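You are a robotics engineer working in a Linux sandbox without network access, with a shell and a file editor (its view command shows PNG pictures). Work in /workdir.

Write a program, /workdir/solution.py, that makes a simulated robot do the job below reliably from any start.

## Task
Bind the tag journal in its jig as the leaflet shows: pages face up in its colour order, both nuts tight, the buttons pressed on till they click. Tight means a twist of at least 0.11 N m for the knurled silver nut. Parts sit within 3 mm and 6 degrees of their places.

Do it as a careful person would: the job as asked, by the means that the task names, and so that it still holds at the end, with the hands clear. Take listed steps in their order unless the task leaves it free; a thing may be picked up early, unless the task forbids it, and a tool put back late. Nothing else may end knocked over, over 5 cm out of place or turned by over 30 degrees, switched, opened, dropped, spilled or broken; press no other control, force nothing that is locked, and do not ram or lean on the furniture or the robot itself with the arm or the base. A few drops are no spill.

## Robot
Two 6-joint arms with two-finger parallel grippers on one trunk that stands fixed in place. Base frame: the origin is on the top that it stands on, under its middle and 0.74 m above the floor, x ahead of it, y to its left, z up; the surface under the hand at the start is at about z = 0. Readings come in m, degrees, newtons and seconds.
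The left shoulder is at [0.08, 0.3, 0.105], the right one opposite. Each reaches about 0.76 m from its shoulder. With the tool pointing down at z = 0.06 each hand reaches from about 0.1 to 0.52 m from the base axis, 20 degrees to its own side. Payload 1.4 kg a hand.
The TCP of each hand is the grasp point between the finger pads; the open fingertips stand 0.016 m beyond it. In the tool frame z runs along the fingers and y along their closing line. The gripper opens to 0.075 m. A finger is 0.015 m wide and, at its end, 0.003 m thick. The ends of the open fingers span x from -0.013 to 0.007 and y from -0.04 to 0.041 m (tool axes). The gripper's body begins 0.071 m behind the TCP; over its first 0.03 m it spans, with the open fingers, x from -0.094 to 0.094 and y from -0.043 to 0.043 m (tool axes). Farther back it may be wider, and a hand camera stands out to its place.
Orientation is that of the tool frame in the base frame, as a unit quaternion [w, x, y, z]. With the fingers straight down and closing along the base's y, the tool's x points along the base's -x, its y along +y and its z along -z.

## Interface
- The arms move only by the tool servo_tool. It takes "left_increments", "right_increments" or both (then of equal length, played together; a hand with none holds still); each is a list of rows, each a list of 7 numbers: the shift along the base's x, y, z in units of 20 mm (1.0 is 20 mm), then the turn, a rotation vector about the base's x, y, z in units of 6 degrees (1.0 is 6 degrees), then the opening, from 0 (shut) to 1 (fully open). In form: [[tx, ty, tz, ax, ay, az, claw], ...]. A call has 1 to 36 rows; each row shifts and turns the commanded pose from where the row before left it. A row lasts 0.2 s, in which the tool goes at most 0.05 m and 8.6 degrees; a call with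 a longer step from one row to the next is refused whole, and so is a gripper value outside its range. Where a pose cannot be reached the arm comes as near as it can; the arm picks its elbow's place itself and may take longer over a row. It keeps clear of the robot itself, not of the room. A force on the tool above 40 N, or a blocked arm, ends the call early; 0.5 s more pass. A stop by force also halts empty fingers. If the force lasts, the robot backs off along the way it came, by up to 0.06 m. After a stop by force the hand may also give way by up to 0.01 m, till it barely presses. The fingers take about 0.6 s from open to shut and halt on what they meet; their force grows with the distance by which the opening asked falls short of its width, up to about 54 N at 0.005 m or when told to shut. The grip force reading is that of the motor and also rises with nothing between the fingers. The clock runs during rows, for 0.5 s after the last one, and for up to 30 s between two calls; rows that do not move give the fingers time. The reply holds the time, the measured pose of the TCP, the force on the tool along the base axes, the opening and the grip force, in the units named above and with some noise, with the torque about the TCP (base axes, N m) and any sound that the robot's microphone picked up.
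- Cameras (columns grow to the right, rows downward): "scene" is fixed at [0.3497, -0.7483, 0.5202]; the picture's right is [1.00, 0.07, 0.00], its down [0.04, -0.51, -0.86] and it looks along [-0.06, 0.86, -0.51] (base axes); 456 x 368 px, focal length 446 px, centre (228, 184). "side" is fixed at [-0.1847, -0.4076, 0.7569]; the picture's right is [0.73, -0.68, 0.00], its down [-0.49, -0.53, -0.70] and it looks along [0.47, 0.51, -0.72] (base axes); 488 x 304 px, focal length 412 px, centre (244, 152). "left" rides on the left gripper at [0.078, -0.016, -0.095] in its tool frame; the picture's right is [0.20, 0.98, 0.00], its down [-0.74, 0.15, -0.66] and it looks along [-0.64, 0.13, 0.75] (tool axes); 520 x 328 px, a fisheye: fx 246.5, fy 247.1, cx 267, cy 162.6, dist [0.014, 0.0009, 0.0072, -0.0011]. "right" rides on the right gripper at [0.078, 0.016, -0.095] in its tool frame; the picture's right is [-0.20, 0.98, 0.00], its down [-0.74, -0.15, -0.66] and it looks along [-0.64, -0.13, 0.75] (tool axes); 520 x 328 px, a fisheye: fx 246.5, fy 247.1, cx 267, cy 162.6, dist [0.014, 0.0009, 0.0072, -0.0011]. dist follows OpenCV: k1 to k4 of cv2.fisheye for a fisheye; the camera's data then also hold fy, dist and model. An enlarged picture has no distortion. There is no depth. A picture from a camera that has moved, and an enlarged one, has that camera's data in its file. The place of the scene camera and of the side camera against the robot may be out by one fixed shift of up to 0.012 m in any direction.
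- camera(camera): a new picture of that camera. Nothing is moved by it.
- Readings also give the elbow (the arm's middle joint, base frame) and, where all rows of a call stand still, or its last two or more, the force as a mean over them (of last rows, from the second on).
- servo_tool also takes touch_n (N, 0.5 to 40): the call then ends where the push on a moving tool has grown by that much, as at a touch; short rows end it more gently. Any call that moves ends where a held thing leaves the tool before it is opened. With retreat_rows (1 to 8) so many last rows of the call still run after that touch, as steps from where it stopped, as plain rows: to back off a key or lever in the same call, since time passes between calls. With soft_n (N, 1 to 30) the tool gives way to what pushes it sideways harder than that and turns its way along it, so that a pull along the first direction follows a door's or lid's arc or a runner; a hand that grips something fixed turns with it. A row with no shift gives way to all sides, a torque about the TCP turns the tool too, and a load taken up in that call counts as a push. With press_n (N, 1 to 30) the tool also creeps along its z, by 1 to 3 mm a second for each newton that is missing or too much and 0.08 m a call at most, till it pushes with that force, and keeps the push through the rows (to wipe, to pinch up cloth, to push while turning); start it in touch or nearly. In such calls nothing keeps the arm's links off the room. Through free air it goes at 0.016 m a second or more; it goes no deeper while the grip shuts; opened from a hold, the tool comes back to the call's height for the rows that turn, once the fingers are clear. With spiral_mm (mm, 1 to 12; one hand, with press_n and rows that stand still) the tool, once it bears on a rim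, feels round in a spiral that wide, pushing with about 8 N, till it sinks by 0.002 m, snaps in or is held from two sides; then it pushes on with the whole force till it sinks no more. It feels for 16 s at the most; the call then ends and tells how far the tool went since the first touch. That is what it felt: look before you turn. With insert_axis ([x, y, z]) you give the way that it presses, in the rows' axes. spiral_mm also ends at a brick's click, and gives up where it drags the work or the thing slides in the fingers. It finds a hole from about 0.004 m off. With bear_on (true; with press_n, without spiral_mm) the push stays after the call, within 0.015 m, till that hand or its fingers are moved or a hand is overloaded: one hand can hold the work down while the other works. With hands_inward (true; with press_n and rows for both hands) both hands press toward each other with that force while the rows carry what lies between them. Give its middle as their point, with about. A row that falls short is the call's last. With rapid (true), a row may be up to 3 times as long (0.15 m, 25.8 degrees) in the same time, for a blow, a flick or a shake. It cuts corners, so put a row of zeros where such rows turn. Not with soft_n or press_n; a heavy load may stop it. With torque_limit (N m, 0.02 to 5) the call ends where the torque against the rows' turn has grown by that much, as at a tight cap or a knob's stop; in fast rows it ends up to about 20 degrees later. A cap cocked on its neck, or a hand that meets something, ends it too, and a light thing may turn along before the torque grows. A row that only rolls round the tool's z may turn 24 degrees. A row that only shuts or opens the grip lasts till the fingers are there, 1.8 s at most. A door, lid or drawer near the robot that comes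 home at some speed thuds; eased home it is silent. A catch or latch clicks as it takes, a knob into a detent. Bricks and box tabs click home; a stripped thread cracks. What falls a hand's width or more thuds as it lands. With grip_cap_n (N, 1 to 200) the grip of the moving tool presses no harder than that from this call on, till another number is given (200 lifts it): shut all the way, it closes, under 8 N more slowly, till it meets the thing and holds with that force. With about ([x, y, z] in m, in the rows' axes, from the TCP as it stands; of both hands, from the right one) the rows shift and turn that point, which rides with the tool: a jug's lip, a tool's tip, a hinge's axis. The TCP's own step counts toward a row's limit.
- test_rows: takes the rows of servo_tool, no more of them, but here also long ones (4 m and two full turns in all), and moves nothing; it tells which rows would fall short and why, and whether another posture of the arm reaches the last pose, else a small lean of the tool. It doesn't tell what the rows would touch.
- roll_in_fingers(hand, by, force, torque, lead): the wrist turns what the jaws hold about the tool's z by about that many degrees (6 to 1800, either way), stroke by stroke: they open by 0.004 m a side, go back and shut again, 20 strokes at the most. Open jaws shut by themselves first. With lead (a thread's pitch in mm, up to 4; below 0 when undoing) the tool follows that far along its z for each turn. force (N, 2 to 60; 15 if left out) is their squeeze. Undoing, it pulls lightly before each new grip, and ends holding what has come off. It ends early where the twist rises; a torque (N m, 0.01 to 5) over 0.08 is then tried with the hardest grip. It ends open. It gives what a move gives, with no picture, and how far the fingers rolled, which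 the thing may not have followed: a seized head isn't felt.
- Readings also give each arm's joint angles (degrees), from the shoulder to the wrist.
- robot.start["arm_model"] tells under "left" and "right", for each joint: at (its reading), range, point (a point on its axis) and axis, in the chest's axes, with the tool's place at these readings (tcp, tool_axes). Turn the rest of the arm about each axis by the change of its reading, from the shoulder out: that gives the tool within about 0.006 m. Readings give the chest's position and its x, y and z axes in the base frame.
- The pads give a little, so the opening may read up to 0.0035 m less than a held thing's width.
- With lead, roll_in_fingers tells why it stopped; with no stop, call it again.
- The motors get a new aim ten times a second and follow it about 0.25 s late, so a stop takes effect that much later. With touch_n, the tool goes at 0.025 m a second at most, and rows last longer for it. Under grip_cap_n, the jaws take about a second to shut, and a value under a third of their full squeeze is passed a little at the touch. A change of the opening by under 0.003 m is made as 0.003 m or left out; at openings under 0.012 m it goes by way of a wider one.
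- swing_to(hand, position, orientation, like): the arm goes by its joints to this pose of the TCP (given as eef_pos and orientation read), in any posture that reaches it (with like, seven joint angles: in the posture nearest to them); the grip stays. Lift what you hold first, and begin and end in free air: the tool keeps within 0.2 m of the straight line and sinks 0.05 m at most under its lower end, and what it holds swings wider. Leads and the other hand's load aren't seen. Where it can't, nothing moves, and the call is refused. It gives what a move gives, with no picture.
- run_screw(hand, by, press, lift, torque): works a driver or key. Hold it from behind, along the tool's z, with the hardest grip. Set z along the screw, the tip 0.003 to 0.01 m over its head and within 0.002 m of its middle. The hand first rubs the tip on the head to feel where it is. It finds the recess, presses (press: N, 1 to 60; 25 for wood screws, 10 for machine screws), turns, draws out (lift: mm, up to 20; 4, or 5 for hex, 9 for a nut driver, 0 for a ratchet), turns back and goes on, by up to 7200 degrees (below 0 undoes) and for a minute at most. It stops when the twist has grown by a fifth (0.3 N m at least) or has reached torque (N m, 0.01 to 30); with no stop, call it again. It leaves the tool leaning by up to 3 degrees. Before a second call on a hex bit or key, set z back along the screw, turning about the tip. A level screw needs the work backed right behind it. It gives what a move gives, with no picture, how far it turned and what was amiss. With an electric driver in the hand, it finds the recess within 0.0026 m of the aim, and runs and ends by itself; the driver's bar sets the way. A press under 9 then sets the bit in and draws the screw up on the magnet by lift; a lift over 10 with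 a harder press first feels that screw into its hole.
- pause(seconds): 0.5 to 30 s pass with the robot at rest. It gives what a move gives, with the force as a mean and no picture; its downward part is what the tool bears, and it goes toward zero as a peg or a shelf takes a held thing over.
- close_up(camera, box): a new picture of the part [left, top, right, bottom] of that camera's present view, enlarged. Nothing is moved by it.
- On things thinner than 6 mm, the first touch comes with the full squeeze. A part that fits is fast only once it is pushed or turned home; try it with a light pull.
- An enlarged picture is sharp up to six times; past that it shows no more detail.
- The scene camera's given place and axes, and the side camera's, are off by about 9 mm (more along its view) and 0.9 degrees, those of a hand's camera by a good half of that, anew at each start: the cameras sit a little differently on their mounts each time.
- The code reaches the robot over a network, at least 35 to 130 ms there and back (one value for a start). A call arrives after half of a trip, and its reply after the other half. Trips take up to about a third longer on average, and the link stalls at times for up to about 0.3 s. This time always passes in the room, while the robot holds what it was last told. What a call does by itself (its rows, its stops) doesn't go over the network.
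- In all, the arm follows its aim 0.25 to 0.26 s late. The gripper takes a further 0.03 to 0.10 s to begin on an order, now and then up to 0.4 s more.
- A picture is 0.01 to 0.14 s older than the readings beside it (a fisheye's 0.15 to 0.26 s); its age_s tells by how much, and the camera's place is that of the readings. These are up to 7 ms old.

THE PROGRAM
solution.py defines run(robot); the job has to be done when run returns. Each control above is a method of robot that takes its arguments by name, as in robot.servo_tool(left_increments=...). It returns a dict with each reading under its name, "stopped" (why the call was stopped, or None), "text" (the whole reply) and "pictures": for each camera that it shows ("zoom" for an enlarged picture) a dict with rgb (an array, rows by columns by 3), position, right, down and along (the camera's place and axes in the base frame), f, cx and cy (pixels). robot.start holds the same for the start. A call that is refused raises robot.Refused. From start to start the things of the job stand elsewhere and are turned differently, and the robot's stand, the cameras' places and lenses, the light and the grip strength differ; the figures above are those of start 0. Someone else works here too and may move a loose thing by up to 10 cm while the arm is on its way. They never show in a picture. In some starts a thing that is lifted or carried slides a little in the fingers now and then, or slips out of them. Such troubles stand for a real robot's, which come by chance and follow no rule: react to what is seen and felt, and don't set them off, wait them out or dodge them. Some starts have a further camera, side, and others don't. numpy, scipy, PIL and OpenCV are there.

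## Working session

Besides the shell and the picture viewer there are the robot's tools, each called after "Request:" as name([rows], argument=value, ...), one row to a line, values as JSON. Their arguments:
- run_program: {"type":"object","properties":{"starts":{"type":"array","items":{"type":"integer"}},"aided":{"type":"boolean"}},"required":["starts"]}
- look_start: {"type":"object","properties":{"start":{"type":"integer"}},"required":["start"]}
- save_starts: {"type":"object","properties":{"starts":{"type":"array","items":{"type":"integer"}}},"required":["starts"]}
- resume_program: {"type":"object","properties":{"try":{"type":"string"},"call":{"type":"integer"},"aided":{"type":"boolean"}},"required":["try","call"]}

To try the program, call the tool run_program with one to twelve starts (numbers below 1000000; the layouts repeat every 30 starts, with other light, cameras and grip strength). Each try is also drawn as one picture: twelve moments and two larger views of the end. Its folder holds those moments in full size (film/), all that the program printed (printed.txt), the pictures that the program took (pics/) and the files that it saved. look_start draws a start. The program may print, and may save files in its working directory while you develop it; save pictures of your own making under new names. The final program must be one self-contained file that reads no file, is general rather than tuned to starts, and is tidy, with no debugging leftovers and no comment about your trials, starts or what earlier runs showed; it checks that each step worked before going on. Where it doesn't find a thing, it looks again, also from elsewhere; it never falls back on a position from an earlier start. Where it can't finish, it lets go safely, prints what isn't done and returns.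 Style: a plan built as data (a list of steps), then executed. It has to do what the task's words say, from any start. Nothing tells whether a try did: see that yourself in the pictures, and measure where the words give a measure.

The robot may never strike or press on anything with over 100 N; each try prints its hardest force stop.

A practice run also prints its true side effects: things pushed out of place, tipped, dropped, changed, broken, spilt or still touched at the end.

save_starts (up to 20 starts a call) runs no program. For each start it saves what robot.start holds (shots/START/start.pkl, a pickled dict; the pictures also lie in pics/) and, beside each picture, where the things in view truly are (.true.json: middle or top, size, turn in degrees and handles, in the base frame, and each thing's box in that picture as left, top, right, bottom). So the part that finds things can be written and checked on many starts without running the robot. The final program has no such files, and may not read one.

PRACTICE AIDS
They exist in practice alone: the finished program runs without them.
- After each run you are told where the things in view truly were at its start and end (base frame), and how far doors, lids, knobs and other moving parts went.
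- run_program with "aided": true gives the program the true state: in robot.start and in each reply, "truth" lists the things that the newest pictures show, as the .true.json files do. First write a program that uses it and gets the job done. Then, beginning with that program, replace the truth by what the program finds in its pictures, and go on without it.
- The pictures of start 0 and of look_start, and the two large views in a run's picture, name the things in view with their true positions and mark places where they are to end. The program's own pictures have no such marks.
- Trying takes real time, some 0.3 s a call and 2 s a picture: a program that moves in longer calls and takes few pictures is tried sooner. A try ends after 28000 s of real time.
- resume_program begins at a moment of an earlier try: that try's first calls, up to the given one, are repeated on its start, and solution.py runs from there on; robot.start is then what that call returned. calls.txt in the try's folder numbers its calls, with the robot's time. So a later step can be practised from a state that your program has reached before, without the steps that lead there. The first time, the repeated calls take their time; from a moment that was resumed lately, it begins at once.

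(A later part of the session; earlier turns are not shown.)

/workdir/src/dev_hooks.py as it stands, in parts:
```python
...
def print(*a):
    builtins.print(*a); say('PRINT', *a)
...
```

```bash
cd /workdir && cat src/g_reach.py; cat src/test_survey.py; cat build.sh; cat src/dev_hooks.py
```

```text
# ---------------------------------------------------------------- choosing arm and grasp

# start: the tool's pose on the thing where it lies; rest: where it goes for a while if not to its seat
Route = namedtuple("Route", "cost arm start opening rest", defaults=[None] * 4)
NO_ROUTE = Route(np.inf)
DETOUR_COST, MISHAP_COST = 45, 20
GRASP_DEPTHS = {PAGE: 3, SPACER: 2.5, COVER: 1.5, BAR: 0}      # mm below the plate; the top ones leave less room
HEADINGS = np.arange(0, 360, 15) * DEG
LEANS = np.array(sorted(range(-48, 49, 8), key=abs)) * DEG


def symmetries(kind):
    """The moves that leave a part looking as it did."""
    count = kind.shape.symmetry or 24
    turns = [flat_pose(0, 0, 0, 2 * np.pi * k / count) for k in range(count)]
    return turns + [T @ swung(kind.shape.middle, EY * np.pi) for T in turns if kind is NUT]


def grasps(thing, T, fitting):
    """(cost, the tool's pose in the thing's frame) for the ways to hold a thing at T squarely.

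    For fitting, a plate is best held at its holes; elsewhere it tips in the fingers as it meets the posts.
    A button is best held upright; a leaning hand tips it, or pries it loose as the pressure eases.
    """
    found = []
    for lean in np.arange(-50, 51, 5) * DEG if thing.round else np.arange(-20, 36, 5) * DEG:
        if thing.round:
            pad = thing.shape.middle + EZ * min(abs(lean) / (30 * DEG), 1) * 2 * MM
            prying = 2 * abs(lean) / DEG * (fitting and thing.kind is not NUT)
            found.append((prying, pose(pad, hand_down(np.arctan2(T[2, 1], T[2, 0]), lean)) @ pose(-PAD)))
            continue
        on_stand = abs(T[2, 3] - STAND_TOP) < 2 * MM
        below = (GRASP_DEPTHS[thing.kind] + 3 * abs(lean) if on_stand else 1 + abs(lean)) * MM
        for heading, offset in itertools.product((0, np.pi), (0,) if thing.small else (0, 12, 25, 50)):
            rotation = hand_down(heading, lean)
            x, z = -offset * MM - rotation[0] @ PAD, -below - (FINGERTIPS @ rotation[2]).min()
            found.append((offset * (8 if fitting else 0.5) + 5 * (heading == 0), pose((x, 0, z), rotation)))
    return found


def rough_grasps(thing):
    """The tool's poses for the ways to take a thing anyhow; a tag is taken by its long edges, if askew."""
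    if thing.small:
        x, y, _ = thing.pose[:3, 2 if thing.round else 1]
        return [pose(thing.middle, hand_down(heading, lean)) @ pose(-PAD)
                for lean, heading in itertools.product(LEANS, HEADINGS + np.arctan2(y, x))]
    return [thing.pose @ pose(rotation=turn(EX * roll))
            @ pose((-offset * MM, 0, -abs(np.sin(roll)) * thing.kind.width / 2), hand_down(heading, lean)) @ pose(-PAD)
            for roll, lean, heading, offset in itertools.product(LEANS[:9], LEANS, (0, np.pi), (25, 50, 0))]


def slant(T):
    """The angle, in degrees, between the tool and straight down."""
    return np.arccos(np.clip(-T[2, 2], -1, 1)) / DEG


def tilt(kind, axis):
    """The angle, in degrees, by which a part with that axis is from lying right."""
    return np.arccos(np.clip(abs(axis[2]) if kind in REVERSIBLE else axis[2], -1, 1)) / DEG


def tilt_cost(kind, axis):
    """Of letting a small part go like that: it falls flat, or comes to stand on its rim, or lies face down."""
    return np.interp(tilt(kind, axis), (0, 35, 50, 75, 90, 105, 125), (0, 70, 220, 190, 160, 190, 400))


def skew(thing, closing):
    """The angle, in degrees, by which fingers that close along that line are from lying flat on a part."""
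    shares = np.abs(closing @ thing.pose[:3, :3])
    return np.arccos(min(1, max(shares.max(), np.hypot(*shares[:2]) * thing.round))) / DEG


def roughly(thing, tool):
    """Whether a thing that is taken with the tool at that pose, to be put down again, may sit anyhow."""
    return thing.small or skew(thing, tool[:3, 1]) > 5


@lru_cache
def hand_points(*openings):
    """Points on the hand with each of the openings (mm), and the room that is wanted round each point."""
    shapes = [fingers_shape(opening * MM) for opening in openings]
    points = np.vstack([shape.samples[::2, :3] for shape in shapes] + [shape.corners for shape in shapes]
                       + [np.array(block((50, 100), (-45, 0, 45), [-71])) * MM])
    return points, 3 * MM + 0.25 * (16 * MM - points[:, 2])


def clearance(points, solids):
    return np.min([shape.distance(apply(inverse(T), points)) for shape, T in solids], axis=0)


class Planner:
    """Weighs the ways to pick a thing up and set it down, by reach, lean and room for the hand."""

    def __init__(self, bench):
        self.bench, self.mishaps = bench, []

    def _obstacles(self, subject):
        jig = self.bench.jig
        return ([(LEAFLET, jig.pose), (POSTS, jig.pose)] + self.bench.stands
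                + [(thing.shape, thing.pose) for thing in self.bench.things if thing is not subject])

    def _solids(self, subject):
        return self._obstacles(subject) + [(TABLE, np.eye(4)), (BOARD, self.bench.jig.pose)]

    def _cost(self, arm, T, thing, width, spare, lift):
        """Of having the hand round the thing at T, and that much higher. Infinite where it cannot be."""
        steepest, least_slack = (50, 2.5) if thing.holder else (42, 6)
        if slant(T) > steepest or (slack := min(arm.slack(T), arm.slack(raised(T, lift))) / DEG) < least_slack:
            return np.inf
        points, room = hand_points(round(width / MM), round((width + spare) / MM))
        crowding = (1 - clearance(apply(raised(T, 4 * MM), points), self._solids(thing)) / room).clip(0).max()
        strain = 0.5 * max(0, 25 - slack) + max(0, 10 - slack)
        return slant(T) + strain + 80 * crowding ** 2 if crowding < 1.1 else np.inf

    # -------- setting down

    def placing(self, arm, thing, grasp, seat, lift):
        """The cost and the thing's pose for the easiest way to bring it to the seat with that grasp."""
        best = np.inf, None
        for symmetry in symmetries(thing.kind):
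            cost = self._cost(arm, seat @ symmetry @ grasp, thing, thing.kind.width, 10 * MM, lift)
            if cost < best[0]:
                best = cost, seat @ symmetry
        return best

    def letting_go(self, arm, rest):
        """The pose at which the arm best lets its load go on a rest, or None. Held roughly, it drops flat."""
        thing, best = arm.held, (np.inf, None)
        grasp, middle = inverse(thing.local), thing.shape.middle
        if not roughly(thing, arm.tool):
            return self.placing(arm, thing, grasp, rest, 30 * MM)[1]
        for lean, heading in itertools.product(LEANS, HEADINGS):
            T = pose(apply(rest, middle), hand_down(heading, lean) @ thing.local[:3, :3]) @ pose(-middle)
            T = raised(T, rest[2, 3] - arm.lowest(T @ grasp))
            cost = tilt_cost(thing.kind, T[:3, 2]) + 20 * abs(T[:3, 1] @ rest[:3, 0]) * (not thing.round)
            if cost + abs(lean) / DEG < best[0] and (thing.small or T[:3, 0] @ rest[:3, 0] > np.cos(15 * DEG)):
                cost += self._cost(arm, T @ grasp, thing, arm.span, 10 * MM, 30 * MM)
                best = min(best, (cost, T), key=lambda entry: entry[0])
        return best[1]

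    def way_down(self, arm):
        """How far the hand can go straight down till its load or its fingers meet something."""
        thing = arm.held
        points = np.vstack([thing.corners, apply(thing.pose, thing.kind.face), apply(arm.tool, FINGERTIPS)])
        return next(depth for depth in itertools.count(0, MM)
                    if clearance(points - depth * EZ, self._solids(thing)).min() < MM)

    def _free_places(self, thing):
        """Poses in which the thing lies clear of all else, wholly on the board or off it; the best first."""
        jig, solids, found = self.bench.jig, self._obstacles(thing), []
        spots, yaws = ([0], [0]) if thing.small else ([-15, -54, -92], [0, 20, -20])
        for x, y, yaw in itertools.product(np.arange(0.13, 0.44, 0.02), np.arange(-0.24, 0.25, 0.03), yaws):
            T = pose((x, y, 0), turn(EZ * yaw * DEG) @ jig.pose[:3, :3])
            middles = apply(T, np.outer(spots, EX) * MM)
            around = np.array([(*point, 0) for middle in middles for point in ring(*middle[:2], 30 * MM, 12)])
            on_board = clearance(around, [(BOARD, jig.pose)]) < 0
            if on_board.all() == on_board.any() and self.bench.arms[0].body.distance(middles).min() > 80 * MM:
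                level = BOARD_TOP if on_board.all() else TABLE_TOP
                room = min(clearance(middles + EZ * (level + 2 * MM), solids).min() - thing.kind.width / 2, 32 * MM)
                found += [(np.hypot(x - 0.25, y) - 10 * room, raised(T, level))] * bool(room > 10 * MM)
        return [T for _, T in sorted(found, key=lambda entry: entry[0])]

    def rests(self, thing):
        """Poses at which the thing can be set down for a while, the best for both arms first."""
        if thing.small:
            return self._free_places(thing)[:6]
        others = [other for other in self.bench.things if other is not thing]
        vacant = [T for shape, T in self.bench.stands if shape.symmetry == 1
                  and all(other.gap(apply(T, thing.kind.face)).min() > 15 * MM for other in others)]
        return sorted(vacant, key=lambda T: np.linalg.norm(T[:2, 3])) + self._free_places(thing)[:30]

    # -------- picking up

    def _bettered(self, best, known, arm, thing, starts, width):
        """The best route so far, or a better one that begins with the tool at one of the starts."""
        for (narrow, spare), start in itertools.product(((0, 18 * MM), (8, 8 * MM)), starts):
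            if known + narrow + slant(start) < best.cost - 0.5:
                cost = known + narrow + self._cost(arm, start, thing, width, spare, 30 * MM)
                cost += sum(price for mishap, price in self.mishaps if within(start, mishap, 15 * MM, 14 * DEG))
                best = min(best, Route(cost, arm, start, width + spare), key=lambda route: route.cost)
        return best

    def _route(self, thing, T, seat, lift, fitting=True):
        """The easiest way for one arm to bring the thing from the pose T to the seat."""
        best = NO_ROUTE
        for extra, grasp in sorted(grasps(thing, T, fitting), key=lambda entry: entry[0] + 2 * slant(entry[1])):
            starts = [T @ symmetry @ grasp for symmetry in symmetries(thing.kind)]
            for arm in self.bench.arms:
                if extra + min(map(slant, starts)) + 1.5 * slant(grasp) < best.cost:
                    known = extra + 1.5 * self.placing(arm, thing, grasp, seat, lift)[0]
                    best = self._bettered(best, known, arm, thing, starts, thing.kind.width)
        return best

    def _rough_route(self, thing):
        """The easiest way to take a thing anyhow, so that it can be laid down as flat as may be."""
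        best = NO_ROUTE
        for start in rough_grasps(thing):
            width, axis = np.ptp(thing.corners @ start[:3, 1]), thing.pose[:3, 2] @ start[:3, :3]
            known = 1.5 * skew(thing, start[:3, 1])
            known += min(abs(last) / DEG + tilt_cost(thing.kind, hand_down(0, last) @ axis) for last in LEANS)
            for arm in self.bench.arms if 8 * MM < width < 60 * MM else []:
                best = self._bettered(best, known, arm, thing, [start], width)
        return best

    def _easiest(self, thing, seat, lift):
        direct = self._route(thing, thing.pose, seat, lift)
        rests = self.rests(thing) if direct.cost > DETOUR_COST else []
        rested = tilt(thing.kind, thing.pose[:3, 2]) < 20 and any(within(T, thing.pose, 20 * MM, np.inf) for T in rests)
        if not rests or rested and direct.cost < 3 * DETOUR_COST:
            return direct
        rough = (thing.small or tilt(thing.kind, thing.pose[:3, 2]) > 10) and self._rough_route(thing)
        for rest in rests:
            first = rough or self._route(thing, thing.pose, rest, 30 * MM, fitting=False)
            if DETOUR_COST + first.cost < direct.cost:
                if DETOUR_COST + first.cost + self._route(thing, rest, seat, lift).cost < direct.cost:
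                    return first._replace(rest=rest)
        return direct

    def way(self, thing, seat, lift):
        """The route that the thing takes next, with the other arm out of its way."""
        for _ in range(30):
            route = self._easiest(thing, seat, lift)
            if not route.arm:
                break
            self.bench.make_way_for(route.arm)
            if route.arm.clears_body(route.start):
                return route
            self.mishaps.append((route.start, np.inf))
        self.bench.doubt(lambda other: thing.gap(other.corners).min() < 15 * MM)
        raise Trouble(f"no arm can bring the {thing.name} from where it lies")

def _survey_only(robot):
    b = Binder(robot); B = b.bench
    b.achieves(PLAN[0]); print('survey', len(robot.log), b.scout.missing())
    for name in b.scout.missing():
        try: _find(b.scout, name)
        except Trouble as e: print(e)
        print('after find', len(robot.log), b.scout.missing()); break
    jig, pile, out = B.jig, 0, []
    T0 = robot.start['truth']; offs, used = {}, []  # AUDIT
    for t in B.things:
        if t.round or t.name == 'jig': continue
        key = TRUE.get(t.name, t.name.replace(' page', ' tag')); c = [u for u in T0 if key in u['name']]
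        if c:
            u = min(c, key=lambda u: np.linalg.norm(u['centre'] - t.middle)); used.append(id(u))
            offs[t.name + str(len(offs))] = np.round((u['centre'] - t.middle) / MM).astype(int).tolist()
    print('off', {k: v for k, v in offs.items() if np.linalg.norm(v) > 14}, 'doubles', len(used) - len(set(used)))
    agree = []
    for arm in B.arms:
        place = jig.middle; foot = arm.chain.points[0]; span = (place - foot)[:2]
        b.scout._go(arm, pose((*(foot[:2] + unit(span) * min(np.linalg.norm(span) + .02, .44)), .12), hand_down(arm.easy_heading(place))))
        B.look(arm); agree.append(B.check(arm, jig))
    print('jig seen', agree, np.round(jig.middle / MM))
    def do(name, seat, lift):
        L = [t for t in B.named(name) if t.loose]
        if not L: return
        th = max(L, key=b.scout._urgency)
        try:
            r = b.planner.way(th, seat, lift)
            if r.cost > 65 or r.rest is not None: out.append(f"{name}:{r.arm.side[0]}{r.cost:.0f}{'R' * (r.rest is not None)}")
        except Trouble as e: out.append('!! ' + str(e)); return
        th.local, th.fitted = raised(seat, -.003), True
    B.make_way_for = lambda arm: None
    for arm in B.arms: B.park(arm)
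    for n in LAYERS: do(n, raised(jig.pose, pile + .003), .06 - pile); pile += PARTS[n].kind.height
    for y in (.018, -.018): do('nut', jig.pose @ pose((0, y, .044)), .02)
    for n in STUD_X: do(n, jig.pose @ pose((STUD_X[n] * MM, 0, .04)), .02)
    print(*out)
def run(robot): dev_run(robot, _survey_only)
#!/bin/bash
# usage: build.sh tail.py
cat src/[a-h]_*.py src/dev_rec.py src/dev_hooks.py "$@" > solution.py
python -c "import ast;ast.parse(open('solution.py').read())"

# dev only: tracing by wrapping
import traceback, builtins
np.set_printoptions(suppress=True, linewidth=200, precision=1, floatmode='fixed')
DEV = dict(rec=None, fits=[], lines=[], last=None, sur=[])
def say(*a):
    DEV['lines'].append(f"[{len(DEV['rec'].log)-1}] " + ' '.join(map(str, a)))
def print(*a):
    builtins.print(*a); say('PRINT', *a)
def mmdeg(s): return np.asarray(s) / np.repeat([MM, DEG], 3)
def wrap(cls, name, after=None, before=None):
    if not hasattr(cls, name): return
    f = getattr(cls, name)
    def g(self, *a, **k):
        pre = before(self, *a, **k) if before else None
        try: r = f(self, *a, **k)
        except Trouble as e:
            say('TROUBLE in', name, e); raise
        if after: after(self, r, pre, *a, **k)
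        return r
    setattr(cls, name, g)
def _fit(v, s, pre, shape, start, cov):
    DEV['fits'].append(s)
    if s is not None and (v.picture.dist is None or s.quality > .7):
        sm, _ = v._visible(shape, s.pose)
        DEV['rec'].note(px=v.project(apply(s.pose, sm[:, :3])).astype(np.float16), sure=sm[:, 7] > 0, q=s.quality)
wrap(View, 'fit', _fit)
def _sur(b, r, pre, slopes, res, noise):
    if len(res) == 6: DEV['sur'].append(round(r))
wrap(Belief, 'surprise', _sur)
TRUE = {'spacer': 'spacer', 'nut': 'nut', 'red cover': 'red front', 'brass bar': 'brass'}
def true_of(thing, reply=None):
    r = reply or DEV['rec'].log[-1][2]; key = TRUE.get(thing.name, thing.name.replace(' page', ' tag'))
    c = [t for t in r.get('truth', []) if key in t['name']]
    if not c: return ''
    t = min(c, key=lambda t: np.linalg.norm(t['centre'] - thing.middle))
    return f"T{np.round((t['centre'] - thing.middle) / MM).astype(int).tolist()} y{t['yaw']:.0f} t{t['tilt']:.0f}".replace(', ', ',')
def _pre(b, arm, picture, thing, *a, **k):
    DEV['fits'], DEV['sur'] = [], []; return thing.pose
def _obs(b, r, pre, arm, picture, thing, *a, **k):
    F = [s for s in DEV['fits'] if s]
    if r is not None or picture.dist is None:
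        s = max(F, key=lambda s: s.quality) if F else None
        say('   obs' if picture.dist is None else '     wide', arm.side[0], thing.name, r, *(('q' + '/'.join(f'{s.quality*100:.0f}' for s in F), f'sh{s.share:.2f} chi' + '/'.join(map(str, DEV['sur'])), mmdeg(between(pre, s.pose)), 'at', thing.local[:3, 3] / MM, 'L' * int(thing.levelled), true_of(thing)) if s else ()))
wrap(Bench, 'observe', _obs, _pre)
def _id(b, r, pre, arm, attempts):
    DEV['rec'].log[-1][2]['camera'] = arm.geometry.camera; DEV['rec'].log[-1][2]['guess'] = attempts[0][0][0][1]
    say('  identify', b.bench.things[-1].name if r else None, attempts[0][0][0][1][:3, 3] / MM, sorted([round(float(n['q']), 2) for n in DEV['rec'].log[-1][2].get('notes', [])])[::-1][:3], true_of(b.bench.things[-1]) if r else '')
wrap(Scout, '_identify', _id)
def _servo(a, r, pre, path, **k):
    extra = [l[:90] for l in a.reply['text'].split('\n') if not l.startswith(('left_', 'right_', 'chest', 'time_s', 'left joints allow', 'right joints allow', 'truth'))]
    say('   servo', a.side[0], len(path), *k.values(), 'tool', a.tool[:3, 3] / MM, 'lag', between(a.aim, a.geometry.read)[:3] / MM, 'F', np.round(a.reply.get(a.side + '_mean force', a.reading('force'))).astype(int), 'Mz', a.reading('moment')[2], 'op', round(a.reading('opening') / MM, 1), a.reading('finger_force'), *extra)
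wrap(Arm, '_servo', _servo)
wrap(Planner, 'way', lambda p, r, pre, thing, *a: say(' WAY', thing.name, thing.middle / MM, thing.pose[:3, 2] * 57, r.arm.side, 'cost', round(r.cost), 'z', r.start[:3, 2] * 57, 'x', r.start[:2, 0], 'op', round(r.opening / MM), '' if r.rest is None else ('REST', r.rest[:3, 3] / MM)))
wrap(Arm, 'clears_body', lambda a, r, pre, goal: DEV['rec'].log[-1][0] == 'test_rows' and say(' TEST', r, round(a._room(goal) / MM), DEV['rec'].log[-1][2]['text'][:130]))
wrap(Binder, '_sinks', lambda b, r, pre, arm, goal: say(' SINKS', arm.held.name, r, 'from', pre, 'to', between(goal, arm.tool)[:3] / MM), lambda b, arm, goal: between(goal, arm.tool)[:3] / MM)
wrap(Binder, '_confirm', lambda b, r, pre, arm, thing, pins, seat: say(' SEATED', thing.name, mmdeg(between(pins.pose @ seat, thing.pose))))
wrap(Binder, 'achieves', lambda b, r, pre, step: r and step in PLAN and snapshot(b, (1 + [id(s) for s in PLAN].index(id(step)), step.title)), lambda b, step: say('STEP', step.title))
wrap(Bench, '_unsink', lambda b, r, pre, thing: np.linalg.norm(thing.middle - pre) > 1e-5 and say('   UNSINK', thing.name, pre / MM, thing.middle / MM, true_of(thing)), lambda b, thing: thing.middle)
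_find = Scout.find
def _find2(self, name):
    try: return _find(self, name)
    except Trouble as e:
        DEV['failed'] = DEV.get('failed', 0) + 1
        if DEV['failed'] > 1: raise RuntimeError(f'DEV ABORT {e}')
        raise
Scout.find = _find2
def dev_run(robot, body):
    rec = DEV['rec'] = Recorder(robot, jpeg=True); t0 = time.process_time()
    try: body(rec)
    except Exception: print(traceback.format_exc()[-700:])
    finally:
        say('cpu', round(time.process_time() - t0)); rec.dump(); open('trace.txt', 'w').write('\n'.join(DEV['lines']) + '\n')
import sys, types, io, base64, zlib
def _module():
    sys.modules.setdefault(__name__, types.ModuleType(__name__)).__dict__.update(globals())
class _Pk(pickle.Pickler):
    def persistent_id(self, o): return 'robot' if isinstance(o, Recorder) else None
class _Un(pickle.Unpickler):
    def persistent_load(self, p): return DEV['rec']
    def find_class(self, m, n): return globals()[n] if isinstance(globals().get(n), type) and globals()[n].__module__ == __name__ else super().find_class(m, n)
def snapshot(b, tag=''):
    _module(); f = io.BytesIO()
    for arm in b.bench.arms: arm.reply = {k: v for k, v in arm.reply.items() if k != 'pictures'}; arm.lens.rgb = None
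    _Pk(f).dump(b); n = len(DEV['rec'].log) - 1 + DEV.get('base', 0)
    DEV.setdefault('states', {})[n] = (tag, zlib.compress(f.getvalue())); pickle.dump(DEV['states'], open('states.pkl', 'wb'))
    say('STATE', n, tag)
def restore():
    DEV['base'] = STATE_CALL
    b = _Un(io.BytesIO(zlib.decompress(base64.b64decode(STATE)))).load()
    for t in b.bench.things:
        t.shape = FRAME if t.name == 'jig' else t.kind.shape; t.__dict__.setdefault('votes', Counter({t.name: 1.5}))
    b.posts.shape, b.stud.shape = POSTS, STUD
    return b
_run = run
def _resume(robot):
    b = restore(); undone = list(itertools.dropwhile(b.achieves, PLAN[STATE_STEP:STATE_END]))
    b.achieves(LAST_STEP); print('undone', [s.title for s in undone])
def run(robot): dev_run(robot, _resume if 'STATE' in globals() else _run)
```

```bash
cd /workdir && tail -40 runs/043_start1006/printed.txt | cut -c1-220; echo ------; tail -30 runs/043_start1066/printed.txt | cut -c1-220
```

```text
survey 133 []
off {'teal page1': [13, -6, 1], 'purple page13': [13, -7, 0]} doubles 1
jig seen [True, True] [ 340.0 -215.0   11.0]
spacer:r23R purple page:l84 nut:r79R
------
survey 123 []
off {'teal page2': [13, -6, 0], 'purple page13': [13, -7, 0]} doubles 1
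jig seen [True, True] [ 339.0 -214.0   11.0]
spacer:r23R purple page:l84 nut:r72R
```

```bash
cd /workdir && ./tr.py 043:1006 0..140 -g 'identify spacer|spacer' -w 200 | head -70; python - <<'E'
import json,glob,pickle
import numpy as np
for f in glob.glob('runs/043_start1006/*'): print(f)
E
```

```text
[29] obs l spacer True q100 sh1.00 chi0 [0.0 0.1 0.2 -0.4 -0.3 0.2] at [218.9 -39.6 26.2] T[14,19,-9] y-90 t0
[29] identify spacer [217.9 -42.5 21.3] [1.0, 1.0, 1.0] T[14,19,-9] y-90 t0
[36] wide l spacer True q89 sh1.00 chi3 [6.3 -0.2 1.5 0.3 -0.7 0.4] at [213.7 -28.7 19.3] T[19,9,-2] y-90 t0
[38] obs l spacer True q90 sh1.00 chi2 [-0.6 1.1 0.9 0.0 0.1 -0.1] at [214.9 -89.3 18.4] T[18,13,-1] y-90 t0
[38] identify spacer [217.2 -93.0 14.9] [0.9, 0.89, 0.89] T[18,13,-1] y-90 t0
[49] obs r spacer True q100 sh0.85 chi0 [0.0 -0.0 0.1 0.0 -0.0 -0.0] at [234.1 -187.1 17.0] L T[-1,-1,0] y-90 t0
[49] identify spacer [233.6 -185.5 14.9] [1.0, 1.0, 1.0] T[-1,-1,0] y-90 t0
[50] obs r spacer True q100 sh1.00 chi0 [0.0 -0.0 0.0 0.2 -0.1 -0.0] at [236.0 -243.0 17.0] L T[-3,-1,0] y-90 t0
[50] identify spacer [235.7 -242.3 14.7] [1.0, 1.0, 1.0] T[-3,-1,0] y-90 t0
[56] wide r spacer False q92 sh1.00 chi [19.8 -45.5 -2.8 -1.0 -1.5 1.5] at [213.7 -28.7 19.3] T[19,9,-2] y-90 t0
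[56] wide r spacer False q92 sh1.00 chi [19.1 14.3 -0.6 1.2 -0.0 -1.4] at [214.9 -89.3 18.4] T[18,13,-1] y-90 t0
[58] obs r spacer True q100 sh1.00 chi0 [0.0 -0.1 0.1 0.0 -0.1 -0.1] at [232.7 -73.1 17.1] L T[0,-3,0] y-90 t0
[58] identify spacer [231.1 -72.0 14.2] [1.0, 1.0, 1.0] T[0,-3,0] y-90 t0
[59] obs r spacer True q100 sh1.00 chi0 [0.0 -0.0 0.1 0.2 -0.1 -0.0] at [233.2 -129.0 17.1] L T[0,-3,0] y-90 t0
[59] identify spacer [232.7 -128.7 15.6] [1.0, 1.0, 1.0] T[0,-3,0] y-90 t0
[62] wide r spacer True q95 sh1.00 chi0 [-0.0 0.3 -0.1 -0.0 0.1 -0.1] at [224.5 -15.6 17.0] L T[8,-4,0] y-90 t0
[67] wide r spacer True q97 sh1.00 chi1 [-1.2 3.0 -1.1 -0.1 0.3 -0.0] at [223.4 -15.9 17.0] L T[10,-4,0] y-90 t0
[67] wide r spacer True q94 sh0.76 chi18 [-1.8 5.9 1.9 0.3 1.8 -2.1] at [225.5 -73.7 16.9] L T[7,-2,1] y-90 t0
[67] wide r spacer True q90 sh1.00 chi1 [0.6 0.1 -0.8 0.0 -0.0 -0.1] at [227.3 -186.0 17.0] L T[6,-2,1] y-90 t0
[67] wide r spacer True q95 sh1.00 chi0 [0.3 -0.2 -0.8 0.0 -0.0 -0.0] at [228.6 -241.9 17.0] L T[4,-2,1] y-90 t0
[67] wide r spacer True q97 sh0.78 chi1 [0.4 0.3 -0.5 -0.0 0.0 -0.1] at [225.5 -73.6 17.1] L T[7,-2,0] y-90 t0
[67] wide r spacer True q88 sh1.00 chi1 [0.3 -0.2 -0.2 0.0 0.0 -0.1] at [226.6 -129.8 17.1] L T[6,-2,0] y-90 t0
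[95] wide r spacer True q94 sh1.00 chi1 [-0.3 0.0 0.4 0.0 0.0 -0.1] at [225.4 -186.0 17.1] L T[8,-2,0] y-90 t0
[95] wide r spacer True q96 sh1.00 chi1 [-0.2 -0.3 0.4 -0.0 -0.0 -0.0] at [226.3 -241.9 17.0] L T[7,-2,0] y-90 t0
[95] wide r spacer True q95 sh0.68 chi1 [-0.3 0.2 0.3 0.0 0.0 -0.0] at [224.7 -129.8 17.2] L T[8,-2,0] y-90 t0
[104] wide r spacer True q95 sh1.00 chi0 [0.2 0.5 -0.6 -0.0 0.0 0.0] at [223.3 -17.5 17.1] L T[10,-2,0] y-90 t0
[104] wide r spacer True q97 sh1.00 chi1 [0.2 1.0 -0.6 0.0 0.1 -0.1] at [224.0 -74.0 17.0] L T[9,-2,0] y-90 t0
[104] wide r spacer True q98 sh1.00 chi1 [0.1 0.1 -0.8 0.0 0.0 0.0] at [225.4 -186.0 17.0] L T[8,-2,1] y-90 t0
[104] wide r spacer True q97 sh1.00 chi1 [0.1 -0.2 -0.5 0.0 0.0 0.0] at [226.2 -242.0 17.0] L T[7,-2,1] y-90 t0
[104] wide r spacer True q98 sh1.00 chi1 [0.3 0.5 -0.8 -0.0 0.0 -0.0] at [223.9 -73.9 17.1] L T[9,-2,0] y-90 t0
[104] wide r spacer True q95 sh1.00 chi1 [0.2 0.3 -0.9 -0.0 0.0 0.0] at [224.8 -129.9 17.2] L T[8,-2,0] y-90 t0
[108] wide r spacer True q94 sh1.00 chi2 [-0.9 1.3 -0.5 0.1 0.1 0.1] at [223.0 -17.6 17.0] L T[10,-2,1] y-90 t0
[108] wide r spacer True q96 sh1.00 chi1 [0.1 0.8 -0.5 0.0 0.0 0.0] at [223.7 -74.1 17.0] L T[9,-2,0] y-90 t0
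[108] wide r spacer True q98 sh1.00 chi2 [0.3 0.6 -1.0 0.0 0.0 0.1] at [225.1 -186.1 17.0] L T[8,-2,1] y-90 t0
[108] wide r spacer True q96 sh1.00 chi0 [0.3 0.4 -0.6 -0.0 0.0 0.0] at [223.6 -74.0 17.1] L T[9,-2,0] y-90 t0
[108] wide r spacer True q98 sh1.00 chi1 [0.4 0.4 -1.0 0.0 0.0 0.0] at [224.5 -130.0 17.1] L T[9,-2,0] y-90 t0
[110] wide r spacer True q91 sh0.97 chi0 [0.2 0.2 0.3 0.1 -0.0 -0.0] at [223.7 -74.0 17.0] L T[9,-2,0] y-90 t0
[110] wide r spacer True q95 sh1.00 chi1 [0.5 0.3 -0.6 0.0 0.0 -0.0] at [225.1 -186.0 17.0] L T[8,-2,1] y-90 t0
[110] wide r spacer True q97 sh1.00 chi1 [0.6 0.1 -0.8 0.0 0.0 -0.0] at [226.0 -242.0 17.0] L T[7,-2,0] y-90 t0
[110] wide r spacer True q93 sh0.97 chi0 [0.1 -0.2 -0.0 -0.0 -0.0 -0.0] at [223.6 -73.9 17.1] L T[9,-2,0] y-90 t0
[134] wide l spacer True q84 sh1.00 chi0 [-0.0 -0.2 -0.1 -0.0 0.0 0.0] at [224.6 -185.6 17.0] L T[8,-2,0] y-90 t0
[134] wide l spacer True q92 sh1.00 chi0 [-0.1 -0.3 0.0 -0.0 0.0 -0.0] at [225.6 -241.6 17.1] L T[7,-2,0] y-90 t0
[134] wide l spacer True q99 sh0.70 chi0 [-0.2 0.0 -0.1 -0.0 0.0 0.0] at [223.8 -129.4 17.1] L T[9,-3,0] y-90 t0
runs/043_start1006/film
runs/043_start1006/calls.txt
runs/043_start1006/solution.py
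runs/043_start1006/trace.txt
runs/043_start1006/printed.txt
runs/043_start1006/pics
runs/043_start1006/log.pkl
runs/043_start1006/film.png
runs/043_start1006/states.pkl
```

```bash
cd /workdir && cat src/e_arm.py src/d_belief.py
```

```text
# ---------------------------------------------------------------- one arm

FULL_OPENING, HARDEST_GRIP = 75 * MM, 200
FINGERTIPS, PAD = np.array([(-4.8, 0, 16), (7, 0, 16)]) * MM, np.array([1, 0, 13.5]) * MM
CLEAR_HEIGHT = 82 * MM                          # of the lowest point of a hand and its load, on the way
ROW_UNITS = np.array([20 * MM] * 3 + [6 * DEG] * 3)
WRIST_FRICTION = 0.06                           # N m
FAST, SLOW, CREEP = 28 * MM, 6 * MM, 1 * MM     # way per row


def line(a, b, spacing, turning=8.4 * DEG):
    """Evenly spaced poses after a, up to b."""
    step = between(a, b)
    count = int(np.ceil(max(np.linalg.norm(step[:3]) / spacing, np.linalg.norm(step[3:]) / turning, 1)))
    return [nudged(a, step * k / count) for k in range(1, count + 1)]


class Arm:
    """One arm with its gripper and camera. Goals are true poses of the tool."""

    def __init__(self, robot, side, belief):
        self.robot, self.side, self.sense = robot, side, 1 if side == "left" else -1
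        self.chain = Chain(robot.start["arm_model"][side], np.array(robot.start["chest position"]))
        self.body, self.balls = body_shape(self.sense), hand_balls(self.sense)
        self.lens = Picture(robot.start["pictures"][side])
        self.reply, self.latched = robot.start, False
        self.claw, self.span, self.held = 1.0, 0.0, None
        self.aim, self.drift = self._reported(), np.zeros(6)
        self.geometry = Geometry(self.chain, belief, self.aim, self.lens.read)

    # -------- sensing

    def reading(self, name):
        return self.reply[f"{self.side}_{name}"]

    def _reported(self):
        return pose(self.reading("eef_pos"), Rotation.from_quat(np.roll(self.reading("orientation"), -1)).as_matrix())

    @property
    def tool(self):
        return self.geometry.tool

    @property
    def thrust(self):
        """The upward force on the tool."""
        return self.reply.get(f"{self.side}_mean force", self.reading("force"))[2]

    @property
    def twist(self):
        """The torque against a clockwise turn of the tool."""
        return self.reading("moment")[2] - WRIST_FRICTION

    @property
    def sideways_lag(self):
        """How far the tool stays beside its command."""
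        return np.linalg.norm(between(self.aim, self.geometry.read)[:2])

    def grips(self, thing):
        """Whether the fingers have closed squarely on the thing."""
        return -4.5 * MM < self.span - thing.kind.width < 3 * MM

    @property
    def lost_hold(self):
        return self.held and (self.reading("opening") < 0.55 * self.span or "left the tool" in self.reply["text"])

    def _ask(self, control, **arguments):
        try:
            reply = control(**arguments)
        except self.robot.Refused as refusal:
            raise Trouble(f"the robot refused: {refusal}") from refusal
        heard = str(reply.get("heard"))     # a catch snaps or clicks as it takes, and pops as it lets go
        self.latched = self.latched + heard.count("snap") + heard.count("click") > heard.count("pop")
        return reply

    def picture(self, box=None):
        """A new picture from the hand's camera, or of a box in its view."""
        if box:
            picture = Picture(self._ask(self.robot.close_up, camera=self.side, box=box)["pictures"]["zoom"])
        else:
            picture = Picture(self._ask(self.robot.camera, camera=self.side)["pictures"][self.side])
        self.geometry.follow(picture.read @ inverse(self.geometry.drawn_mount))
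        self.drift = between(self._reported(), self.geometry.read)
        return picture

    # -------- reach

    def _room(self, read):
        """About how far the hand is from the robot's body."""
        return (self.body.distance(apply(read, self.balls[:, :3])) - self.balls[:, 3]).min()

    def _leeway(self, read):
        """How far the arm is from its joints' ends and from the robot's body; a millimetre counts as a degree."""
        return min(self.chain.slack(read), (self._room(read) / MM + 6) * DEG)

    def clears_body(self, goal):
        """Whether the robot lets the hand go to the goal and a little beyond; it is asked where that is in doubt."""
        if self._room(goal) > 40 * MM:
            return True
        way = self._way(raised(goal, 50 * MM))
        end = self.geometry.reading_for(goal)
        round_it = [shifted(end, axis * 6 * MM) for axis in (EZ, EX, EY, -EX, -EY, -EZ)]
        rows = self._rows(way[::-1][::1 + len(way) // 8][::-1] + round_it)
        return "robot's body" not in self._ask(self.robot.test_rows, **rows)["text"]

    def slack(self, goal):
        rough = self._leeway(goal)
        return self._leeway(self.geometry.reading_for(goal, rounds=1)) if -10 * DEG < rough < 40 * DEG else rough

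    def easy_heading(self, place):
        """The heading with which the hand's roll is in the middle of its range at that place."""
        x, y, _ = self.chain.points[0] - place
        return np.arctan2(y, x)

    def _eased(self, read):
        """The pose, rolled and leant as little as is needed to keep within the arm's leeway."""
        read = self.chain.unrolled(read, 2.5 * DEG)
        axis = unit(np.cross(EZ, read[:3, 3] - self.chain.points[0]))
        leant = (nudged(read, np.r_[0, 0, 0, axis * angle * DEG]) for angle in sorted(range(-50, 51, 2), key=abs))
        return next((T for T in leant if self._leeway(T) > 2 * DEG), read)

    def _skirting(self, path, room):
        """The path, bowed sideways as little as is needed to leave the robot's body that much room."""
        shares, best = np.sqrt(1 - np.linspace(-1, 1, len(path)) ** 2), (-np.inf, path)
        for x, y in np.vstack([(0, 0)] + [ring(0, 0, size * MM, 12) for size in (25, 50, 80, 120)]):
            if best[0] < room:
                bowed = [shifted(T, share * np.array([x, y, 0])) for T, share in zip(path, shares)]
                best = max(best, (min(map(self._room, bowed[1:-1]), default=room), bowed), key=lambda entry: entry[0])
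        return best[1]

    def lowest(self, T):
        """The height of the lowest point of the fingers and of what they hold, with the tool at T."""
        load = [apply(self.held.local, self.held.shape.corners)] if self.held else []
        return apply(T, np.vstack([FINGERTIPS] + load))[:, 2].min()

    def above(self, T, height):
        return raised(T, max(0.0, height - self.lowest(T)))

    # -------- moving

    def _rows(self, path):
        steps = (between(a, b) / ROW_UNITS for a, b in zip([self.aim] + path, path))
        return {f"{self.side}_increments": [step.tolist() + [self.claw] for step in steps]}

    def _servo(self, path, **options):
        """Commands these poses, one a row. Tells whether nothing ended that early."""
        for first in range(0, len(path), 36):
            part = path[first:first + 36]
            self.reply = self._ask(self.robot.servo_tool, **self._rows(part), **options)
            self.geometry.follow(nudged(self._reported(), self.drift))
            cut_short = bool(self.reply["stopped"]) or "out of reach" in self.reply["text"]
            self.aim = self.geometry.read if cut_short else part[-1]
            if self.lost_hold:
                raise Trouble(f"the {self.held.name} slipped out of the fingers")
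            if cut_short:
                return False
        return True

    def follow(self, goals, speed=SLOW, **options):
        """Goes through the goals, whatever it touches, and comes to rest. It leans to those that are too far."""
        path = [self.aim]
        for read in map(self.geometry.reading_for, goals):
            reachable = self.chain.slack(read) > -1 * DEG
            path += line(path[-1], read if reachable else self._eased(read), speed)
        return self._servo(path[1:] + path[-1:] * 2, **options)

    def _allow_for_lag(self):
        """Half of what the arm stays off its command in free air is made up for in the next move."""
        self.aim = nudged(self.aim, between(self.aim, self.geometry.read) / 2)

    def glide(self, *goals, speed=SLOW):
        """Goes through the goals in free air."""
        self.follow(goals, speed)
        self._allow_for_lag()

    def push(self, over, step):
        """Goes or presses down by a short step, steering back over that pose."""
        way = 0.6 * between(self.tool, over)
        way[2] = -step
        path = line(self.aim, nudged(self.aim, way), CREEP)
        self._servo(path + path[-1:] * 2)

    def progress(self, stroke):
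        """The number of the stroke's pose that is turned most nearly like the tool."""
        return int(np.argmin([np.linalg.norm(between(T, self.tool)[3:]) for T in stroke]))

    def wind(self, stroke, resistance):
        """Turns through a stroke and yields the twists felt: in one go while it runs free, else bit by bit."""
        here, free = 0, False
        while here < len(stroke) - 1:
            if free:
                finished = self.follow(stroke[here + 1:], torque_limit=resistance)
                here, free = len(stroke) if finished else max(here, self.progress(stroke)), False
            else:
                self.follow(stroke[here + 1:here + 4])
                here, free = here + 3, self.twist < 0.7 * resistance
            yield self.twist

    def _way(self, goal, room=20 * MM):
        """The path up, across above everything, and down to the goal or the nearest lean that reaches it."""
        up, over = (self.geometry.reading_for(self.above(T, CLEAR_HEIGHT)) for T in (self.tool, goal))
        start, finish = (self.chain.joints_for(self._eased(T)) for T in (up, over))
        across = [self.above(self.chain.forward(joints)[0], min(self.lowest(up), self.lowest(over)))
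                  for joints in np.linspace(start, finish, 2 + int(np.abs(finish - start).max() / (6 * DEG)))]
        across = self._skirting(across, room)
        end, path = self.geometry.reading_for(goal), [self.aim]
        for T in line(self.aim, up, FAST / 2) + across + [over] + line(over, end, FAST / 2) + [end] * 2:
            path += line(path[-1], self._eased(T), FAST)
        return path[1:]

    def travel(self, goal):
        for allowed, room in ((6, 20), (9, 35), (14, 55)):
            arrived = self._servo(self._way(goal, room * MM))
            if arrived and within(self.aim, self.geometry.read, allowed * MM, 0.7 * allowed * DEG):
                self._allow_for_lag()
                return
            self._servo([self.aim] * 3)
            self.aim = self.geometry.read
        raise Trouble(f"the {self.side} arm did not get where it was to go")

    def open(self, width=FULL_OPENING):
        claw = float(min(width / FULL_OPENING, 1.0))
        if claw != self.claw:
            self.claw = claw
            self._servo([self.aim] * 3)

    def grip(self, force):
        self.claw = 0.0
        self._servo([self.aim] * 5, grip_cap_n=force)
        self.span = self.reading("opening")


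# ---------------------------------------------------------------- what is known, and how well

class Belief:
    """One Kalman filter over the errors of both arms' geometry and of all things' poses.

    Each owner has a block of the state and a method correct(step). A linear function of the
    state is given as its slopes: a list of (owner, matrix).
    """

    def __init__(self):
        self.covariance = np.zeros((0, 0))
        self.blocks = {}

    def renew(self, owner, covariance, kept=0.0):
        """Keeps only that share of the owner's error, and adds a fresh one."""
        if owner not in self.blocks:
            self.blocks[owner] = len(self.covariance) + np.arange(len(covariance))
            self.covariance = np.pad(self.covariance, (0, len(covariance)))
        block = self.blocks[owner]
        self.covariance[:, block] *= kept
        self.covariance.T[:, block] *= kept
        self.covariance[np.ix_(block, block)] += covariance

    def recast(self, owner, slopes):
        """The owner's error is from now on this function of the state."""
        change = np.eye(len(self.covariance))
        change[self.blocks[owner]] = self._matrix(slopes)
        self.covariance = change @ self.covariance @ change.T

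    def drop(self, owner):
        block = self.blocks.pop(owner)
        self.covariance = np.delete(np.delete(self.covariance, block, 0), block, 1)
        self.blocks = {other: rows - len(block) * (rows > block[0]) for other, rows in self.blocks.items()}

    def _matrix(self, slopes):
        matrix = np.zeros((len(slopes[0][1]), len(self.covariance)))
        for owner, slope in slopes:
            matrix[:, self.blocks[owner]] += slope
        return matrix

    def doubt(self, slopes):
        matrix = self._matrix(slopes)
        return matrix @ self.covariance @ matrix.T

    def surprise(self, slopes, residual, noise):
        return residual @ np.linalg.solve(self.doubt(slopes) + noise, residual)

    def amend(self, slopes, residual, noise):
        """Corrects the owners but leaves the doubt as it is. Returns the gain."""
        gain = np.linalg.solve(self.doubt(slopes) + noise, self._matrix(slopes) @ self.covariance).T
        for owner, block in self.blocks.items():
            owner.correct(gain[block] @ residual)
        return gain

    def learn(self, slopes, residual, noise):
        gain = self.amend(slopes, residual, noise)
        rest = np.eye(len(gain)) - gain @ self._matrix(slopes)
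        self.covariance = rest @ self.covariance @ rest.T + gain @ noise @ gain.T


def through(matrix, slopes):
    return [(owner, matrix @ slope) for owner, slope in slopes]


class Geometry:
    """Where an arm's tool and camera truly are, given the pose that its motors report."""

    OFFSET, PLAY, SAG, FOOT, MOUNT = (slice(6 * i, 6 * i + 6) for i in range(5))
    PLAY_SIZE = np.array([0.05, 0.07, 0.08, 0.12, 0.12, 0.12]) * DEG

    def __init__(self, chain, belief, read, camera):
        self.chain, self.belief = chain, belief
        self.offset, self.play = np.zeros(6), np.zeros(6)
        self.sag = np.array([0, 0.04, 0.1, 0.45, 0.3, 0]) * DEG
        self.foot = pose(chain.points[0])
        self.drawn_mount = self.mount = inverse(read) @ camera
        self.read, self.joints = read, chain.joints_for(read)
        lens = rotated(self.mount[:3, :3])
        belief.renew(self, block_diag(
            np.diag(np.array([0.7, 0.7, 1, 1.6, 1.8, 1.8]) * DEG) ** 2,
            np.diag(self.PLAY_SIZE) ** 2,
            np.diag(np.array([0, 0.1, 0.2, 0.4, 0.4, 0]) * DEG) ** 2,
            spread(4 * MM, 0.7 * DEG),
            lens @ spread(np.array([3.5, 3.5, 7]) * MM, 0.4 * DEG) @ lens.T))

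    def correct(self, step):
        self.offset += step[self.OFFSET]
        self.play += step[self.PLAY]
        self.sag += step[self.SAG]
        self.foot = nudged(self.foot, step[self.FOOT])
        self.mount = nudged(self.mount, step[self.MOUNT])

    def follow(self, read):
        """Takes a new reading. The farther the joints have gone, the less is known of their play."""
        joints = self.chain.joints_for(read)
        kept = np.ones(30)
        kept[self.PLAY] = np.exp(-np.linalg.norm(joints - self.joints) / (25 * DEG))
        self.play *= kept[self.PLAY]
        self.belief.renew(self, np.diag((1 - kept ** 2) * np.tile(self.PLAY_SIZE, 5) ** 2), kept)
        self.read, self.joints = read, joints

    def _true(self, joints):
        loads = self.chain.forward(joints)[2]
        T, slopes, _ = self.chain.forward(joints + self.offset + self.play + self.sag * loads)
        T = self.foot @ shifted(T, -self.chain.points[0])
        return T, np.hstack([slopes, slopes, slopes * loads, carried(T[:3, 3] - self.foot[:3, 3]), np.zeros((6, 6))])

    @property
    def tool(self):
        return self._true(self.joints)[0]

    @property
    def camera(self):
        return self.tool @ self.mount

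    def slopes(self, place):
        """Of the pose of something that the tool carries at this place."""
        tool, matrix = self._true(self.joints)
        return [(self, carried(place - tool[:3, 3]) @ matrix)]

    def camera_slopes(self, place):
        """Of the pose of something that is fixed to the camera at this place."""
        tool, matrix = self.tool, np.zeros((6, 30))
        matrix[:, self.MOUNT] = carried(place - (tool @ self.mount)[:3, 3]) @ rotated(tool[:3, :3])
        return self.slopes(place) + [(self, matrix)]

    def reading_for(self, goal, rounds=3):
        """The pose that the motors report when the tool truly is at the goal."""
        read = goal
        for _ in range(rounds):
            read = nudged(read, between(self._true(self.chain.joints_for(read))[0], goal))
        return read
```

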